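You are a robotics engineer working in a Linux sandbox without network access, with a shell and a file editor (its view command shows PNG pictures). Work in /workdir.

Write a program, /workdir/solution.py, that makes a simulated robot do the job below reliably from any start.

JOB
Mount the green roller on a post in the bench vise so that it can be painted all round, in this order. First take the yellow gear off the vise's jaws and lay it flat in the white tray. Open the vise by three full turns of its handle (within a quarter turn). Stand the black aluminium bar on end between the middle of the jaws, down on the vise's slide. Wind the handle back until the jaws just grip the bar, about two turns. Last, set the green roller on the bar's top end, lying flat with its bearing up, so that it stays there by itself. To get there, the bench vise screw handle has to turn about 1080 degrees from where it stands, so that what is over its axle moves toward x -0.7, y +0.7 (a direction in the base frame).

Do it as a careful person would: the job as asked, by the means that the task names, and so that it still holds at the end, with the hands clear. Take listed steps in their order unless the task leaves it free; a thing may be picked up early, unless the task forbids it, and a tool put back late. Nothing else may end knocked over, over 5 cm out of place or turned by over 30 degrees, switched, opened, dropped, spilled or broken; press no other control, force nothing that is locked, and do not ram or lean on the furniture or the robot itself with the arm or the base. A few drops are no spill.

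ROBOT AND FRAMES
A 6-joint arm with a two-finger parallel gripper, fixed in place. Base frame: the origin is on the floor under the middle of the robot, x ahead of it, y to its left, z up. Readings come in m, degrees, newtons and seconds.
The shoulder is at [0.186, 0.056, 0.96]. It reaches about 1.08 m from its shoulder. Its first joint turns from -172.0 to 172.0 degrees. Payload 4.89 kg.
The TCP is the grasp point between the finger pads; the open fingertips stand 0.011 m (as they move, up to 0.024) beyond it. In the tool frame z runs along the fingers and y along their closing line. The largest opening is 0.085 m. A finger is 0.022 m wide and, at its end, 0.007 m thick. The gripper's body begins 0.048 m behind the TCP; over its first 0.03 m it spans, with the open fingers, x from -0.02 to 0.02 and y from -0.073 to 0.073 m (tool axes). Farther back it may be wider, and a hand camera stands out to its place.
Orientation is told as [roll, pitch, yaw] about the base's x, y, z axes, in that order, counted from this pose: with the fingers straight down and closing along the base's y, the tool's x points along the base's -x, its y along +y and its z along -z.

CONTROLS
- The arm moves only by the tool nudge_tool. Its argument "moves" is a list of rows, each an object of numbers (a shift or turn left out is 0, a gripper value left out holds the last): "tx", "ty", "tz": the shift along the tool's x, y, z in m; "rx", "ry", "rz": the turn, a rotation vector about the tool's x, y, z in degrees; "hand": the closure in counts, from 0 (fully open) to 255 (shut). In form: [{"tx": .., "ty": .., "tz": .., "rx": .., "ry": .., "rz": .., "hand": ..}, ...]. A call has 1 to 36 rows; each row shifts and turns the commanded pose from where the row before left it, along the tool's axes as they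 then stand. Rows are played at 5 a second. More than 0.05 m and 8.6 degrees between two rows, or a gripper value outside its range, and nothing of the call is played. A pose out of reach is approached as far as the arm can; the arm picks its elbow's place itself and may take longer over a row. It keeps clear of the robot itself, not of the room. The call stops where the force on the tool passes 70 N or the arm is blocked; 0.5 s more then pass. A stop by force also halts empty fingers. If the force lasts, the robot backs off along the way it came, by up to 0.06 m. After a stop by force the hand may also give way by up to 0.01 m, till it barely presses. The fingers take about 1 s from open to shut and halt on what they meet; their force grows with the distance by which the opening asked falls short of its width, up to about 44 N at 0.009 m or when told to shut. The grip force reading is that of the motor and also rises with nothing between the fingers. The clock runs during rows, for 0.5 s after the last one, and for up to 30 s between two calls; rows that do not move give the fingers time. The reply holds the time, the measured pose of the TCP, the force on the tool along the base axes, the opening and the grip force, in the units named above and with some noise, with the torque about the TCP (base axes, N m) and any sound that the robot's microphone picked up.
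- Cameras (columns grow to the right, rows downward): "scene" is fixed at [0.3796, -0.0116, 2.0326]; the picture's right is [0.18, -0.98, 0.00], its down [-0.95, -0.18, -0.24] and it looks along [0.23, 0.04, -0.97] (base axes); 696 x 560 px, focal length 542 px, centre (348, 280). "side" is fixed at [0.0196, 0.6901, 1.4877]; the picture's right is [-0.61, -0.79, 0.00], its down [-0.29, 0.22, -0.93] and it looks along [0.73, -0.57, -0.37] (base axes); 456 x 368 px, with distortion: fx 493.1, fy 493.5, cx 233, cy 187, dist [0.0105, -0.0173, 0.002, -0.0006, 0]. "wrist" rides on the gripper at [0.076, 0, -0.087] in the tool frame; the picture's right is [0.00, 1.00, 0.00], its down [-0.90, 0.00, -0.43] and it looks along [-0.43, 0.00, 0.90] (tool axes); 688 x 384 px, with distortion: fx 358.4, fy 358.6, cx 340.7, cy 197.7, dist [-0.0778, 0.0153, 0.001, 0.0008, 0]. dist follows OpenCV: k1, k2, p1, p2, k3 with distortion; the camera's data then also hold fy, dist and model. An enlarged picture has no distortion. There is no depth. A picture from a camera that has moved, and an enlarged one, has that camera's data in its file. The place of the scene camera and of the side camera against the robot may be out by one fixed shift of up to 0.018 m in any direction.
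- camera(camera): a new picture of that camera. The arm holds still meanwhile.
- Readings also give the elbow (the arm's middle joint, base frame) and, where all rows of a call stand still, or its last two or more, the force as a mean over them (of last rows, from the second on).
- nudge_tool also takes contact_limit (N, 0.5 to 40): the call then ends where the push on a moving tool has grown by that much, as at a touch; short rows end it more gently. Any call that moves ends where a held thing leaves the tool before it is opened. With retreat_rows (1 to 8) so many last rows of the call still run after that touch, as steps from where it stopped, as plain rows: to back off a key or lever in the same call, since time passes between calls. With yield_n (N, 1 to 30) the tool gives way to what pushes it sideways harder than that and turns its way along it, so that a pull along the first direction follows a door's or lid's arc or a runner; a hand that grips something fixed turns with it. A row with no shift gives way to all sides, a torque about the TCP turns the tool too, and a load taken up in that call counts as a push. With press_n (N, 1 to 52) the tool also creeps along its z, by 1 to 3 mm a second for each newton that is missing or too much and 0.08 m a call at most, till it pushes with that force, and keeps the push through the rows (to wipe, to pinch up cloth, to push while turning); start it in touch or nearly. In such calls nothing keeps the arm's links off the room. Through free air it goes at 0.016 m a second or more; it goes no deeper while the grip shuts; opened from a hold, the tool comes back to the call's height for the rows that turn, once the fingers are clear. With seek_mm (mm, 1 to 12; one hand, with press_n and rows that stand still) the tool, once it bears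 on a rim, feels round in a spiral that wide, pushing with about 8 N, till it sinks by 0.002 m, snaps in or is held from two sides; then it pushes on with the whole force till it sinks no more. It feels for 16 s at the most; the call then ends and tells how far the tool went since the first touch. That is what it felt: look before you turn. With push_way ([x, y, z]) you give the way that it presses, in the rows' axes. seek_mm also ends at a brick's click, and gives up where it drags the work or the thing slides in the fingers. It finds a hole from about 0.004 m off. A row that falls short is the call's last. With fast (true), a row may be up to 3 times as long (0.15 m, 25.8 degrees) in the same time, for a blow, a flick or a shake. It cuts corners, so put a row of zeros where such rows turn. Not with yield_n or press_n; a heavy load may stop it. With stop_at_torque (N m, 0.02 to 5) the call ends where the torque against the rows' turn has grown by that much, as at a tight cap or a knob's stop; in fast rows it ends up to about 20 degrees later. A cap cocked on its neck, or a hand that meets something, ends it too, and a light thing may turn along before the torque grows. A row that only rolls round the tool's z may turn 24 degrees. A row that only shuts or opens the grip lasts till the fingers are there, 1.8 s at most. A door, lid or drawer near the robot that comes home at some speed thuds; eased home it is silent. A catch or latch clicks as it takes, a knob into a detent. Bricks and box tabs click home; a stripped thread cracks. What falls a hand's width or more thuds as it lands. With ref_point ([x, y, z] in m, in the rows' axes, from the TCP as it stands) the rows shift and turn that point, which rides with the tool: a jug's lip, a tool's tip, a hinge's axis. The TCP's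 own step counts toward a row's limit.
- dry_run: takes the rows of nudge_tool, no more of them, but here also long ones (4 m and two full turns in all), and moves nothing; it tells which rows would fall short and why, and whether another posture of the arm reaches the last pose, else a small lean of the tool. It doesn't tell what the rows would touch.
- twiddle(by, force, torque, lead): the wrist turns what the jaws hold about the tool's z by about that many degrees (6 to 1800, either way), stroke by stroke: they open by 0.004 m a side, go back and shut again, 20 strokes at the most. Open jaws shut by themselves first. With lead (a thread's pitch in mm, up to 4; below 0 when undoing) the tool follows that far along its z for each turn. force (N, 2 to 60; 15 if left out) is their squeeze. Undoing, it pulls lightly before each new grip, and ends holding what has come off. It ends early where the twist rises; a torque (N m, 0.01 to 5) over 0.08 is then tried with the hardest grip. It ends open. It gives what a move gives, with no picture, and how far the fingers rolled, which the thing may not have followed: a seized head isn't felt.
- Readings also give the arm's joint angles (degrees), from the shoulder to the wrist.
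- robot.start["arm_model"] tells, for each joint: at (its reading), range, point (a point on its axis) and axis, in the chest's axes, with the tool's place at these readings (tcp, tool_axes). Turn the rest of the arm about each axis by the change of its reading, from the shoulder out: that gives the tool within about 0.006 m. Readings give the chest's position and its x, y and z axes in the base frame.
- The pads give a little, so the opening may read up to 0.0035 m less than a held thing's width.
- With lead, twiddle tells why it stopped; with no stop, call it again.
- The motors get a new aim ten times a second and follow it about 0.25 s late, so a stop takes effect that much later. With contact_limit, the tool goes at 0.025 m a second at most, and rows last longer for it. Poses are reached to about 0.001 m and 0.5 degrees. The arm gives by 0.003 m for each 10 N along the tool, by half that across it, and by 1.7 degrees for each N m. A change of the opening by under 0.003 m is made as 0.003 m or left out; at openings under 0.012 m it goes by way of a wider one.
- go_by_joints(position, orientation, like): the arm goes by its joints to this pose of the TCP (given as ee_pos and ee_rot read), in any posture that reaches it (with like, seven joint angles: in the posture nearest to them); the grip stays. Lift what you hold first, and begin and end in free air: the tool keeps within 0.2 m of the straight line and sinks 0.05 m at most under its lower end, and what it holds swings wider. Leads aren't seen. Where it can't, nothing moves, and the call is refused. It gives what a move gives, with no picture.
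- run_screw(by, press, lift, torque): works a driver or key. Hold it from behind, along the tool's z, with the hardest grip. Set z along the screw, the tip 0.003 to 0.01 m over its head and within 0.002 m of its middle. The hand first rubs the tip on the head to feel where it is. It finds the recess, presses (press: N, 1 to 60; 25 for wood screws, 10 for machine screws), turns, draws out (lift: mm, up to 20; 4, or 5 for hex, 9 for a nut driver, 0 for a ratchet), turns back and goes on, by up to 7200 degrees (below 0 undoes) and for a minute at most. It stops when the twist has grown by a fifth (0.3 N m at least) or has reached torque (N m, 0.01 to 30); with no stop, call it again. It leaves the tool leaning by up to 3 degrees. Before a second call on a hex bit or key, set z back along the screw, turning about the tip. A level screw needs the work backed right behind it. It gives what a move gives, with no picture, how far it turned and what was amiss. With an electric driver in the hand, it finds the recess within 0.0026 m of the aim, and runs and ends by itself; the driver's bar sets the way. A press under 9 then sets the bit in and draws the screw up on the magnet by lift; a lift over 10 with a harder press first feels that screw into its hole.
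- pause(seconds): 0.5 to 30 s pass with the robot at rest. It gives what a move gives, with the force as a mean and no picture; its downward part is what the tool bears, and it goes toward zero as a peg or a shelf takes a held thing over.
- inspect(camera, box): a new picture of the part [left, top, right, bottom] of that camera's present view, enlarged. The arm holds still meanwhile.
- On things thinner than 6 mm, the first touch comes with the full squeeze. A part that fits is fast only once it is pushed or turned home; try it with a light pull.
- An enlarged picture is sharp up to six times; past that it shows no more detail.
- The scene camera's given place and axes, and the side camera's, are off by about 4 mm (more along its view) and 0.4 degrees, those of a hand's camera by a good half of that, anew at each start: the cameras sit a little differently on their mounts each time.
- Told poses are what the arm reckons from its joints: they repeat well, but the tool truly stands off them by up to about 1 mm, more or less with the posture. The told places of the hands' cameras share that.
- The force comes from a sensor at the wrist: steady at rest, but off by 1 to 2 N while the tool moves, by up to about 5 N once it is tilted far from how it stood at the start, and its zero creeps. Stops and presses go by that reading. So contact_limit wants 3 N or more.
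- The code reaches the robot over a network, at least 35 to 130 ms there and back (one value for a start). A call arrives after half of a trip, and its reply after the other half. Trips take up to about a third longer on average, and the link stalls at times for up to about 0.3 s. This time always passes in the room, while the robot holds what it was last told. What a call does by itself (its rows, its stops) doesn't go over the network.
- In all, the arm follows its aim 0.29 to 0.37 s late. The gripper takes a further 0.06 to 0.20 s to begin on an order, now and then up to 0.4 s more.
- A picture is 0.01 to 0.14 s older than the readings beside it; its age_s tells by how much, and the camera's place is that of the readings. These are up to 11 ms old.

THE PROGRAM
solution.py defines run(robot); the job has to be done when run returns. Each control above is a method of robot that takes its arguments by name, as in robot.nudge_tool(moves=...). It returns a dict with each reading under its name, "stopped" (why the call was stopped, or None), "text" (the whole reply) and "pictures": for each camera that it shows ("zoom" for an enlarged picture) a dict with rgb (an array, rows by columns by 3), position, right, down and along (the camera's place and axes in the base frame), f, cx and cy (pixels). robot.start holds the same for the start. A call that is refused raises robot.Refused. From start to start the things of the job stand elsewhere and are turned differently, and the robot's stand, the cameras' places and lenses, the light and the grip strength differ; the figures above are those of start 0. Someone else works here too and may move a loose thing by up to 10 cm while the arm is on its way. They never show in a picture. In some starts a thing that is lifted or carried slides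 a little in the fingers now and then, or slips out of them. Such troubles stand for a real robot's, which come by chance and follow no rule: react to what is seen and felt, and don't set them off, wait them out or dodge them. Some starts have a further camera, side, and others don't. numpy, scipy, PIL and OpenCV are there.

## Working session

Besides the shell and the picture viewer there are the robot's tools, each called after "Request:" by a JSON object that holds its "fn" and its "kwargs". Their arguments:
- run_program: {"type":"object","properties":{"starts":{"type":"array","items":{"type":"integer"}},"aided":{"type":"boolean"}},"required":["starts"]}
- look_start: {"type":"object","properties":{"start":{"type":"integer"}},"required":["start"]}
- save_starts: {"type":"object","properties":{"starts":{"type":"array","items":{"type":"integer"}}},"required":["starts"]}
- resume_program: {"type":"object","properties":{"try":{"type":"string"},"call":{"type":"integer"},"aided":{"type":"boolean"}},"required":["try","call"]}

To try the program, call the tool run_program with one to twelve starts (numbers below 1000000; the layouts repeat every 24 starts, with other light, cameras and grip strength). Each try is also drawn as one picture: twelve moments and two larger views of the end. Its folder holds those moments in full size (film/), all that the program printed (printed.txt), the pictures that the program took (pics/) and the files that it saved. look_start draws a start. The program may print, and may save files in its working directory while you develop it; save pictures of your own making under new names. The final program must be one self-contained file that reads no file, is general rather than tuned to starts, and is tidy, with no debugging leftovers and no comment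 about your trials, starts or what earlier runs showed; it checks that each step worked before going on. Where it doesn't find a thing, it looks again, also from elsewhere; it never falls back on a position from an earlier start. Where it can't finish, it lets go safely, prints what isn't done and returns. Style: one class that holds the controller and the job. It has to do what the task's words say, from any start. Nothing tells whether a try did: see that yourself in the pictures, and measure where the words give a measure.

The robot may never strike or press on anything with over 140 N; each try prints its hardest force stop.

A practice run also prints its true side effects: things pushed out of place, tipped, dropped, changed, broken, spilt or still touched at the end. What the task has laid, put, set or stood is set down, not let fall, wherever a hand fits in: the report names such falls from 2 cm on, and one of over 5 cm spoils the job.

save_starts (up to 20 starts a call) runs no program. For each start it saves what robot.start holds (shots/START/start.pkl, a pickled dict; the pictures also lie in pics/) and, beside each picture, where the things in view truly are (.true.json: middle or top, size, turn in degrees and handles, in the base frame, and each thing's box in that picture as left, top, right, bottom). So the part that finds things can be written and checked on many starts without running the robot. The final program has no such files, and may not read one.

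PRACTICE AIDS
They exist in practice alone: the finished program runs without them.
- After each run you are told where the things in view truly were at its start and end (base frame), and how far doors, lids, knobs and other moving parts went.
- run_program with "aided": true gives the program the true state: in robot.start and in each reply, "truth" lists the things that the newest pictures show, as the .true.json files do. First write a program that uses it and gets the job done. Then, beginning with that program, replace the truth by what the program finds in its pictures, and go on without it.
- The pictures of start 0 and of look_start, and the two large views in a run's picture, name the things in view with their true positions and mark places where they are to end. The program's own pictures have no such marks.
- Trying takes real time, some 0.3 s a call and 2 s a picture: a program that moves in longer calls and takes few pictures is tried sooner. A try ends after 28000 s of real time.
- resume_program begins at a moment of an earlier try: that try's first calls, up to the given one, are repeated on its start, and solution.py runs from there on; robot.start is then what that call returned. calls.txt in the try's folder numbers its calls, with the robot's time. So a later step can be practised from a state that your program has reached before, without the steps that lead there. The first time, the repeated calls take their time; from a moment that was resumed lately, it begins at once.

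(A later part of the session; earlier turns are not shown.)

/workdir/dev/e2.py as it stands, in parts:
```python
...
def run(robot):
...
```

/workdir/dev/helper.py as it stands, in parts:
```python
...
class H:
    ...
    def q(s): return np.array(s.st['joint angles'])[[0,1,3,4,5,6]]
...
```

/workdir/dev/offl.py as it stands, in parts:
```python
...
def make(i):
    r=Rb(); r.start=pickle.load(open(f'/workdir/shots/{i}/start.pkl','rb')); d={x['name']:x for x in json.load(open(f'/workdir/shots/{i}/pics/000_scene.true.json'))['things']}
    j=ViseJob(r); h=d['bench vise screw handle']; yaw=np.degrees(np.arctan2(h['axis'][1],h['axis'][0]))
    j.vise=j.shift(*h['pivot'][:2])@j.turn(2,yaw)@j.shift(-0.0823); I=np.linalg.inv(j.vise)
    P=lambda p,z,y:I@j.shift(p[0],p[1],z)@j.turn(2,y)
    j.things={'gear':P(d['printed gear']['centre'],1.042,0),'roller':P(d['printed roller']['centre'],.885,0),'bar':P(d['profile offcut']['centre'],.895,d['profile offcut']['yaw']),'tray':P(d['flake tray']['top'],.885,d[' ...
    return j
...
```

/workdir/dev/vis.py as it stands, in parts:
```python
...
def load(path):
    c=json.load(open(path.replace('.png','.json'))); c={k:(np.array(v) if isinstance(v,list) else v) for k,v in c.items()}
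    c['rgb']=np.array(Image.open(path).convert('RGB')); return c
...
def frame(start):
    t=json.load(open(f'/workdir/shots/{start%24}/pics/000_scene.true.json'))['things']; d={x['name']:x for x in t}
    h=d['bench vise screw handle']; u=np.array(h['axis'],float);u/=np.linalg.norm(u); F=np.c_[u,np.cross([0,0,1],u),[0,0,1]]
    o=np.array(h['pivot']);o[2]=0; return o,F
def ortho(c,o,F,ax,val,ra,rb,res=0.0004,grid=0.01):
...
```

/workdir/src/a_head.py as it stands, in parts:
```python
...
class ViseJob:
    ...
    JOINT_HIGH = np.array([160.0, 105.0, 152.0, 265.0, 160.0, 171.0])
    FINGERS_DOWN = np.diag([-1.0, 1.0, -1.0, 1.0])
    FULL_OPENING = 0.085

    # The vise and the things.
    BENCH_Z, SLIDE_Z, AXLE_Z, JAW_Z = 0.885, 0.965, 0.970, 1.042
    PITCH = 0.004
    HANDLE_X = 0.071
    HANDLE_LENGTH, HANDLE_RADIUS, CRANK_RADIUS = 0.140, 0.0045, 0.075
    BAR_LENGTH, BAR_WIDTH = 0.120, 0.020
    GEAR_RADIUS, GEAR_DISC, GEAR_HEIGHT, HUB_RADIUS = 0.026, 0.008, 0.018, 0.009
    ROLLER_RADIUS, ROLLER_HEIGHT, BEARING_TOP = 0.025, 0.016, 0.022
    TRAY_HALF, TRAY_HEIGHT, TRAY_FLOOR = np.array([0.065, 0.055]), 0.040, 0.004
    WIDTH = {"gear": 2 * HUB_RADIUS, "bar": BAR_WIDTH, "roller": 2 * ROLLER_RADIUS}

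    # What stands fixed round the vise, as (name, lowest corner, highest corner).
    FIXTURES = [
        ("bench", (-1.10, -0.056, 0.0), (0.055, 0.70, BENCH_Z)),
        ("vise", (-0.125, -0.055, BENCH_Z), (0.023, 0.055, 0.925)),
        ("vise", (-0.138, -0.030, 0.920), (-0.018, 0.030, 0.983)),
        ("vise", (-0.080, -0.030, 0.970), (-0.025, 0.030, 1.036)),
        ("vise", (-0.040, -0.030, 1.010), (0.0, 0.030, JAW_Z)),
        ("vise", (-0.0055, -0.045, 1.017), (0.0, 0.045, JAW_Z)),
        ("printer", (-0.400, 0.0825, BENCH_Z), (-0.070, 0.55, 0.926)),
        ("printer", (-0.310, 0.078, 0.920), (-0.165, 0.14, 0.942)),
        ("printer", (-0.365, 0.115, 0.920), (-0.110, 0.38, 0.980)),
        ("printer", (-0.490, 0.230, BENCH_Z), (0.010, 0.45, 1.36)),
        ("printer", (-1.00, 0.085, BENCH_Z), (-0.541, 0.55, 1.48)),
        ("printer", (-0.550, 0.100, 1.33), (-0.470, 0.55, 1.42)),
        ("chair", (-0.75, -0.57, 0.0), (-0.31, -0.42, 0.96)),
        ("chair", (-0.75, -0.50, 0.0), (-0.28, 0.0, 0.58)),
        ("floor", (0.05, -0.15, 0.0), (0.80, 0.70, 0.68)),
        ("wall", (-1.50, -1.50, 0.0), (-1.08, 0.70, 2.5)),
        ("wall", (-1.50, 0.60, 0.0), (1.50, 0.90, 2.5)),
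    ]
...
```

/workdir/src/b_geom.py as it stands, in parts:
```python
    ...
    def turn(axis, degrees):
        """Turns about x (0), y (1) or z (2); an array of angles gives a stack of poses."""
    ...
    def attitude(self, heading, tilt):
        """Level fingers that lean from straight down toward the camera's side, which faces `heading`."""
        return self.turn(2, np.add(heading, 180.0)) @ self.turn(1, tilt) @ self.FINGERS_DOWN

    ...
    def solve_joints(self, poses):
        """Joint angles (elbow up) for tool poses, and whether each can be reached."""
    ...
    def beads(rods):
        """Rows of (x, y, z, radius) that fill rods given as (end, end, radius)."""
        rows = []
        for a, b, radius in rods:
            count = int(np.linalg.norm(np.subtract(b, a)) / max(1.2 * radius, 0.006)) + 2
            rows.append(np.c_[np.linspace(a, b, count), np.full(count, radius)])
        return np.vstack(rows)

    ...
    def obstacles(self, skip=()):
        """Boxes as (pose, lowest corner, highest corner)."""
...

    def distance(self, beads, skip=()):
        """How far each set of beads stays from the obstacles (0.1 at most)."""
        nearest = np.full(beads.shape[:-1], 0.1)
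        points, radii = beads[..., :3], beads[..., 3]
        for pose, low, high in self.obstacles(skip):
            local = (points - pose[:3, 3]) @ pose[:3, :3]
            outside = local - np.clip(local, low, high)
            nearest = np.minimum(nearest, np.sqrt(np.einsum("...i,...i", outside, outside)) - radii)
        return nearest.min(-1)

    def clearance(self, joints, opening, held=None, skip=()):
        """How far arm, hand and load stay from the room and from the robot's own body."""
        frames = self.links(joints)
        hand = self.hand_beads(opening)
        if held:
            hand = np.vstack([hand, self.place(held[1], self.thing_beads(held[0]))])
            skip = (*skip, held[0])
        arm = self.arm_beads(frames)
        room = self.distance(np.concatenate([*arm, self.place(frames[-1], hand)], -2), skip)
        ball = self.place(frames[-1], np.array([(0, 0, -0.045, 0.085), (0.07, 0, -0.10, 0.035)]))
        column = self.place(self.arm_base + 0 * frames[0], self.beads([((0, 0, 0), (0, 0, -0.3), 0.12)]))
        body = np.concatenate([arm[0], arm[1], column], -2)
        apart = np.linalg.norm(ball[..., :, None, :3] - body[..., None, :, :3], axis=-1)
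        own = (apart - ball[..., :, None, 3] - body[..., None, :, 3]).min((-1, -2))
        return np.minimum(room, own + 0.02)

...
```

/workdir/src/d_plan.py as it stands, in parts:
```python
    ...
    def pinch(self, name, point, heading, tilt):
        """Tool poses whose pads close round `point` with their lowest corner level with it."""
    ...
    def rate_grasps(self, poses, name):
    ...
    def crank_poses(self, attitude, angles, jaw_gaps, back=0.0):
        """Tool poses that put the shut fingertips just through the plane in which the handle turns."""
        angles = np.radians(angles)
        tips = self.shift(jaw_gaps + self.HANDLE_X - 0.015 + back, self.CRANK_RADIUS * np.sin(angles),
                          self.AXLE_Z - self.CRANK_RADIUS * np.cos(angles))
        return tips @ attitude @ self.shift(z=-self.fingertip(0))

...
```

View /workdir/v/a.png

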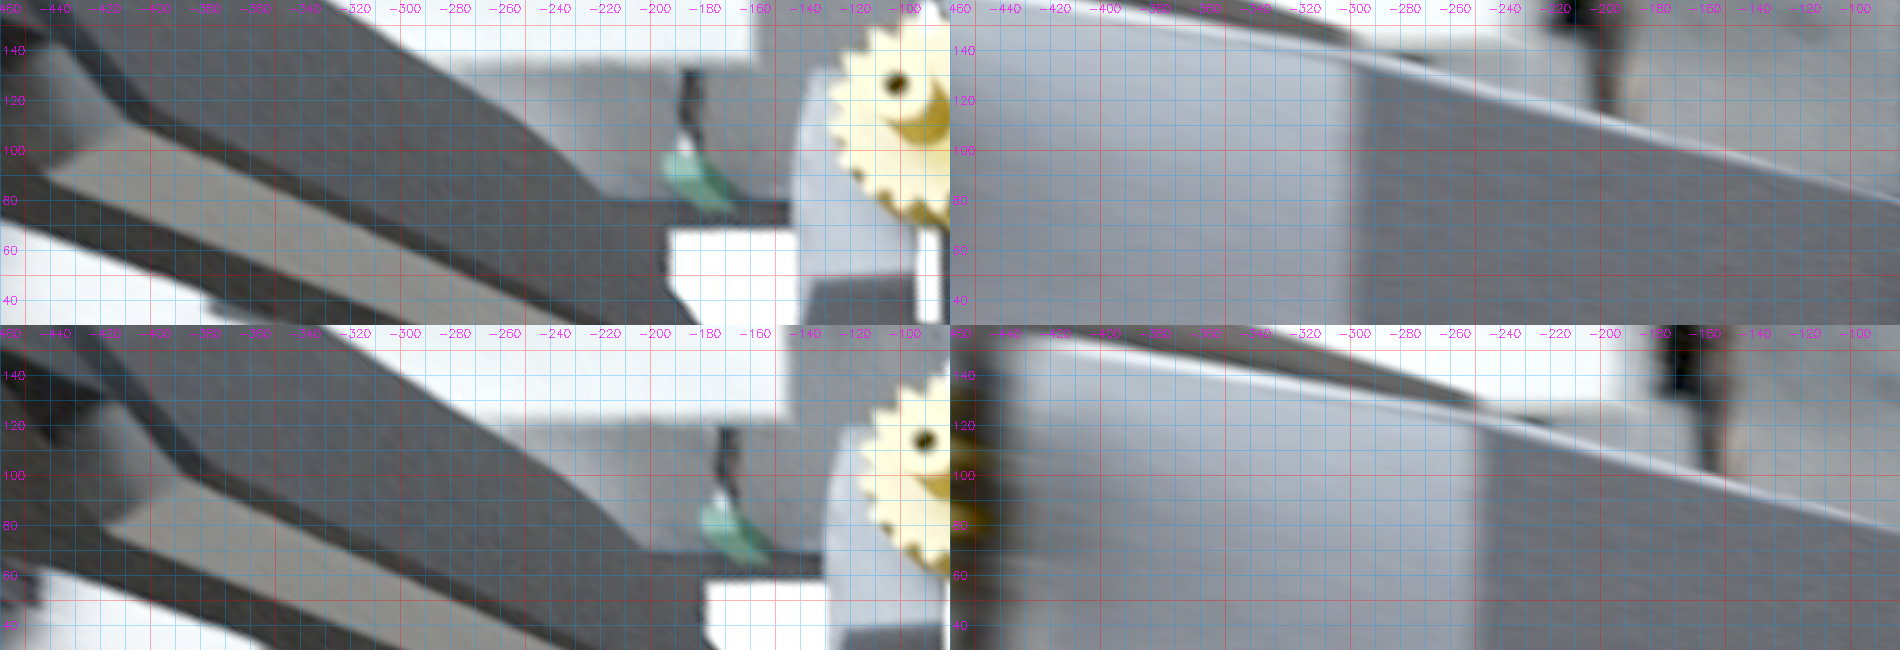

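```bash
cd /workdir && python3 - <<'E'
import sys; sys.path.insert(0,'/workdir/dev')
from vis import *
o,F=frame(9); o=o-0.0823*F[:,0]
ims=[]
for z in (0.926,0.94):
  for k in (23,33,2):
    c=load(f'/workdir/runs/003_start9/pics/{k:03d}_wrist.png'); c['cx']-=.5;c['cy']-=.5
    ims.append(ortho(c,o,F,2,z,(-0.43,-0.11),(0.03,0.16),res=0.0005)); print(F.T@(c['position']-o))
Image.fromarray(np.vstack([np.hstack(ims[:3]),np.hstack(ims[3:])])).save('/workdir/v/a.png')
E
```

```text
[-0.11887188 -0.20004051  1.2509    ]
[-0.36692494 -0.30030825  1.2001    ]
[ 0.01293282 -0.14927024  1.2996    ]
[-0.11887188 -0.20004051  1.2509    ]
[-0.36692494 -0.30030825  1.2001    ]
[ 0.01293282 -0.14927024  1.2996    ]
```

View /workdir/v/a.png

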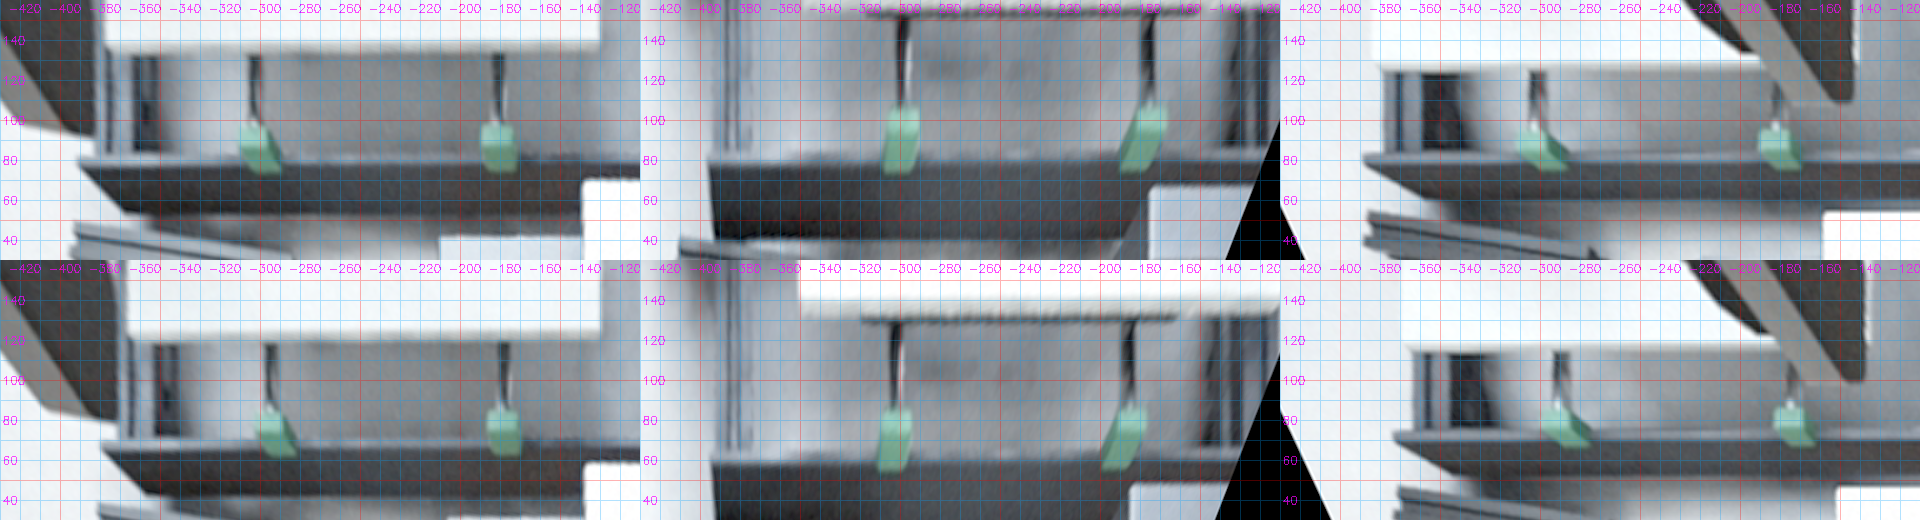

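```bash
cd /workdir && python3 - <<'E'
s=open('src/a_head.py').read()
s=s.replace('''        ("printer", (-0.400, 0.0825, BENCH_Z), (-0.070, 0.55, 0.926)),
        ("printer", (-0.310, 0.078, 0.920), (-0.165, 0.14, 0.942)),
        ("printer", (-0.365, 0.115, 0.920), (-0.110, 0.38, 0.980)),
''','''        ("printer", (-0.396, 0.079, BENCH_Z), (-0.070, 0.55, 0.927)),
        ("printer", (-0.309, 0.074, 0.920), (-0.291, 0.10, 0.938)),
        ("printer", (-0.189, 0.074, 0.920), (-0.171, 0.10, 0.938)),
        ("printer", (-0.352, 0.096, 0.920), (-0.122, 0.38, 0.970)),
''')
open('src/a_head.py','w').write(s)
E
cat > /tmp/d.py <<'E'
import sys; sys.argv=sys.argv[:1]; sys.path.insert(0,'/workdir/dev')
from offl import *
j=make(7)
A=j.attitude(172,70); ring=j.crank_poses(A,np.arange(0,361,45),j.jaw_gap); print(ring[0]); q,ok=j.solve_joints(ring); print(q,ok); print(j.clearance(q,0.,skip=('handle',)))
for i in (0,1,2,4,9,10,17,20):
    j=make(i)
    for A in (j.attitude(180,78),j.attitude(160,70),j.attitude(160,70)@j.turn(2,180),j.attitude(160,70)@j.turn(2,90)):
        ring=j.crank_poses(A,np.arange(0,361,45),j.jaw_gap); q,ok=j.solve_joints(ring); print(i,q.min(0).round(),q.max(0).round(),ok.all(),j.clearance(q,0.,skip=('handle',)).min())
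E
python3 /tmp/d.py
```

```text
[[-0.339  0.139 -0.931  0.094]
 [ 0.048  0.99   0.131 -0.003]
 [ 0.94   0.    -0.342  0.903]
 [ 0.     0.     0.     1.   ]]
[[-20.757  22.727 120.554 112.035  23.581  56.496]
 [-18.749  25.803 111.724 110.396  22.601  60.968]
 [-18.027  23.073 105.972 103.48   22.28   62.662]
 [-18.749  16.106 106.073  95.047  22.601  60.968]
 [-20.757   7.782 111.764  88.3    23.581  56.496]
 [-23.251   2.472 120.282  86.897  24.961  51.439]
 [-24.47    4.713 127.071  93.866  25.693  49.159]
 [-23.251  14.008 127.286 105.438  24.961  51.439]
 [-20.757  22.727 120.554 112.035  23.581  56.496]] [ True  True  True  True  True  True  True  True  True]
[0.01  0.01  0.02  0.015 0.014 0.018 0.034 0.013 0.01 ]
0 [-66.   0. 110.  66.  19.  29.] [-60.  24. 131.  91.  24.  38.] True 0.011197840182582667
0 [-67. -16. 132. 128.  20.  83.] [-59.  23. 153. 174.  21. 106.] False 0.0032608340824822595
0 [-67. -16. 132. 128.  20. -97.] [-59.  23. 153. 174.  21. -74.] False 0.00326083408248227
0 [ -67.  -16.  132.  128.   20. -173.] [-59.  23. 153. 174.  21. 178.] False 0.0046596769558608945
1 [-112.   19.   81.   57.   21.   27.] [-107.   39.  108.   76.   25.   34.] True 0.011197840182582748
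1 [-114.    6.  108.  124.   20.   80.] [-107.   32.  131.  151.   20.   97.] True 0.0032608340824822023
1 [-114.    6.  108.  124.   20. -100.] [-107.   32.  131.  151.   20.  -83.] True 0.0032608340824822023
1 [-114.    6.  108.  124.   20. -175.] [-107.   32.  131.  151.   20.  180.] False 0.004659676955860827
2 [-44.  30.  62.  35.  37.  12.] [-36.  48.  91.  54.  45.  16.] True 0.011197840182582552
2 [-49.  14.  90.  66.  27.  32.] [-38.  32. 111.  87.  35.  46.] True 0.003260834082482093
2 [ -49.   14.   90.   66.   27. -148.] [ -38.   32.  111.   87.   35. -134.] True 0.003260834082482093
2 [-49.  14.  90.  66.  27. 122.] [-38.  32. 111.  87.  35. 136.] True 0.0046596769558606465
4 [-91.  75.   0.   2.  41.  11.] [-84.  84.   0.  12.  47.  14.] False -0.017
4 [-94.  47.   0.  31.  29.  32.] [-86.  78.  59.  58.  35.  41.] False 0.0032608340824819768
4 [ -94.   47.    0.   31.   29. -148.] [ -86.   78.   59.   58.   35. -139.] False 0.0032608340824819768
4 [-94.  47.   0.  31.  29. 122.] [-86.  78.  59.  58.  35. 131.] False 0.004659676955860778
9 [-84.  37.  45.  29.  34.  14.] [-77.  57.  80.  50.  41.  18.] True 0.01119784018258263
9 [-88.  20.  81.  71.  24.  39.] [-79.  38. 103.  90.  30.  53.] True 0.0032608340824820184
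9 [ -88.   20.   81.   71.   24. -141.] [ -79.   38.  103.   90.   30. -127.] True 0.0032608340824820184
9 [-88.  20.  81.  71.  24. 129.] [-79.  38. 103.  90.  30. 143.] True 0.004659676955860643
10 [18. 35. 47. 39. 25. 22.] [23. 56. 83. 59. 29. 28.] True 0.011197840182582807
10 [ 17.  20.  85. 104.  20.  67.] [ 23.  41. 110. 124.  22.  83.] True 0.003260834082482315
10 [  17.   20.   85.  104.   20. -113.] [ 23.  41. 110. 124.  22. -97.] True 0.003260834082482315
10 [ 17.  20.  85. 104.  20. 157.] [ 23.  41. 110. 124.  22. 173.] False 0.004659676955860922
17 [-115.   41.   30.   33.   24.   24.] [-111.   65.   74.   56.   28.   29.] True 0.011197840182582759
17 [-117.   25.   76.  106.   20.   71.] [-111.   46.  103.  124.   21.   86.] True 0.0032608340824821364
17 [-117.   25.   76.  106.   20. -109.] [-111.   46.  103.  124.   21.  -94.] True 0.0032608340824821346
17 [-117.   25.   76.  106.   20.  161.] [-111.   46.  103.  124.   21.  176.] False 0.004659676955860657
20 [-106.   -2.  113.   74.   17.   35.] [-101.   23.  134.  101.   20.   46.] True 0.011197840182582599
20 [-106.  -11.  132.  150.   20.  101.] [-100.   26.  155.  191.   22.  116.] False 0.0032608340824820965
20 [-106.  -11.  132.  150.   20.  -79.] [-100.   26.  155.  191.   22.  -64.] False 0.0032608340824820965
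20 [-106.  -11.  132.  150.   20. -169.] [-100.   26.  155.  191.   22. -154.] False 0.004659676955860709
```

```bash
cd /workdir && python3 - <<'E'
s=open('src/a_head.py').read()
s=s.replace("0.140, 0.0045, 0.075","0.140, 0.0045, 0.085")
open('src/a_head.py','w').write(s)
s=open('src/b_geom.py').read()
a=s.index("    def distance(self"); b=s.index("    def clearance(self")
s=s[:a]+'''    def near_boxes(self, beads, skip, reach):
        """For each box that comes within `reach` of some beads: which they are, their offsets from it, its top."""
        axes = slice(0, 2 if np.isinf(reach[2]) else 3)
        lowest, highest = beads[:, axes] - beads[:, 3:], beads[:, axes] + beads[:, 3:]
        for pose, low, high in self.obstacles(skip):
            middle = pose[:3, :3] @ np.add(low, high) / 2 + pose[:3, 3]
            half = np.abs(pose[:3, :3]) @ np.subtract(high, low) / 2
            near = np.flatnonzero(highest[:, 0] > middle[0] - half[0] - reach[0])
            near = near[((lowest[near] < (middle + half + reach)[axes])
                         & (highest[near] > (middle - half - reach)[axes])).all(1)]
            if len(near):
                local = (beads[near, :3] - pose[:3, 3]) @ pose[:3, :3]
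                yield near, (local - np.clip(local, low, high)) @ pose[:3, :3].T, middle[2] + half[2]

'''+'''    def distance(self, beads, skip=()):
        """How far each set of beads stays from the obstacles (0.04 at most)."""
        flat = beads.reshape(-1, 4)
        nearest = np.full(len(flat), 0.04)
        for near, offsets, _ in self.near_boxes(flat, skip, np.full(3, 0.04)):
            nearest[near] = np.minimum(nearest[near], np.linalg.norm(offsets, axis=1) - flat[near, 3])
        return nearest.reshape(beads.shape[:-1]).min(-1)

    def rise_needed(self, beads, skip=()):
        """How far each set of beads must be raised to pass over what lies below or just beside it."""
        flat = beads.reshape(-1, 4)
        rise = np.full(len(flat), -np.inf)
        for near, offsets, top in self.near_boxes(flat, skip, np.array([0.007, 0.007, np.inf])):
            near = near[np.linalg.norm(offsets[:, :2], axis=1) < flat[near, 3] + 0.007]
            rise[near] = np.maximum(rise[near], top + flat[near, 3] - flat[near, 2])
        return rise.reshape(beads.shape[:-1]).max(-1)

'''+s[b:]
open('src/b_geom.py','w').write(s)
E
cat > /tmp/d.py <<'E'
import sys; sys.argv=sys.argv[:1]; sys.path.insert(0,'/workdir/dev')
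from offl import *
import cProfile
j=make(7)
cProfile.run("j.rate_grasps(j.pinch('gear',j.things['gear'][:3,3]+(0,0,.009),np.arange(0,360,1),20),'gear')",sort='tottime')
E
python3 /tmp/d.py | head -30
```

```text
         17486 function calls (17478 primitive calls) in 0.900 seconds

   Ordered by: internal time

   ncalls  tottime  percall  cumtime  percall filename:lineno(function)
       20    0.608    0.030    0.821    0.041 <string>:262(near_boxes)
      327    0.193    0.001    0.193    0.001 {method 'reduce' of 'numpy.ufunc' objects}
      162    0.014    0.000    0.014    0.000 {method 'nonzero' of 'numpy.ndarray' objects}
       35    0.013    0.000    0.014    0.000 <string>:100(apply)
        5    0.008    0.002    0.838    0.168 <string>:276(distance)
       35    0.008    0.000    0.023    0.001 <string>:237(place)
        5    0.008    0.002    0.890    0.178 <string>:293(clearance)
       34    0.005    0.000    0.005    0.000 _methods.py:98(_clip)
        8    0.003    0.000    0.008    0.001 <string>:164(solve_joints)
      140    0.003    0.000    0.010    0.000 _linalg.py:2623(norm)
      120    0.003    0.000    0.005    0.000 function_base.py:26(linspace)
      111    0.002    0.000    0.005    0.000 <string>:81(turn)
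      120    0.002    0.000    0.003    0.000 _index_tricks_impl.py:344(__getitem__)
       35    0.002    0.000    0.011    0.000 <string>:185(beads)
        5    0.001    0.000    0.005    0.001 <string>:154(links)
      162    0.001    0.000    0.018    0.000 numeric.py:680(flatnonzero)
      170    0.001    0.000    0.187    0.001 {method 'all' of 'numpy.ndarray' objects}
      283    0.001    0.000    0.001    0.000 _twodim_base_impl.py:176(eye)
       90    0.001    0.000    0.001    0.000 shape_base.py:380(stack)
      193    0.001    0.000    0.002    0.000 _shape_base_impl.py:1211(tile)
       36    0.001    0.000    0.001    0.000 _stride_tricks_impl.py:340(_broadcast_to)
       26    0.001    0.000    0.002    0.000 _linalg.py:557(inv)
       82    0.001    0.000    0.004    0.000 <string>:92(shift)
        5    0.001    0.000    0.004    0.001 <string>:241(obstacles)
      229    0.001    0.000    0.020    0.000 fromnumeric.py:51(_wrapfunc)
```

```bash
cd /workdir && python3 - <<'E'
s=open('src/b_geom.py').read()
a=s.index("    def near_boxes(self"); b=s.index("    def clearance(self")
s=s[:a]+'''    def overhangs(self, beads, skip):
        """For each obstacle, how far the beads' middles lie outside it along each of its axes, and its top."""
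        points = np.ascontiguousarray(beads.reshape(-1, 4)[:, :3].T, np.float32)
        for pose, low, high in self.obstacles(skip):
            axes, half = pose[:3, :3], np.subtract(high, low) / 2
            middle = np.add(low, high) / 2 + pose[:3, 3] @ axes
            outside = np.float32(axes.T) @ points
            outside -= np.float32(middle[:, None])
            np.abs(outside, out=outside)
            outside -= np.float32(half[:, None])
            yield np.maximum(outside, 0, out=outside), axes, axes[2] @ middle + np.abs(axes[2]) @ half

    def distance(self, beads, skip=()):
        """How far each set of beads stays from the obstacles."""
        squares = np.inf
        for outside, _, _ in self.overhangs(beads, skip):
            squares = np.minimum(squares, np.einsum("ij,ij->j", outside, outside))
        return (np.sqrt(squares).reshape(beads.shape[:-1]) - beads[..., 3]).min(-1)

    def rise_needed(self, beads, skip=()):
        """How far each set of beads must be raised to pass over what lies below or just beside it."""
        heights, radii = beads.reshape(-1, 4)[:, 2:].T
        ground = np.zeros(len(heights))
        for outside, axes, top in self.overhangs(beads, skip):
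            aside = np.linalg.norm(outside[np.abs(axes[2]) < 0.1], axis=0)
            ground[(aside < radii + 0.007) & (ground < top)] = top
        return (ground + radii - heights).reshape(beads.shape[:-1]).max(-1)

'''+s[b:]
open('src/b_geom.py','w').write(s)
E
python3 /tmp/d.py | head -14
```

```text
         15925 function calls (15917 primitive calls) in 0.129 seconds

   Ordered by: internal time

   ncalls  tottime  percall  cumtime  percall filename:lineno(function)
      167    0.048    0.000    0.054    0.000 <string>:262(overhangs)
      162    0.012    0.000    0.012    0.000 {built-in method numpy._core._multiarray_umath.c_einsum}
       35    0.011    0.000    0.012    0.000 <string>:100(apply)
        5    0.008    0.002    0.074    0.015 <string>:274(distance)
       35    0.007    0.000    0.019    0.001 <string>:237(place)
        5    0.006    0.001    0.120    0.024 <string>:290(clearance)
      120    0.003    0.000    0.005    0.000 function_base.py:26(linspace)
      150    0.003    0.000    0.003    0.000 {method 'reduce' of 'numpy.ufunc' objects}
        8    0.003    0.000    0.006    0.001 <string>:164(solve_joints)
```

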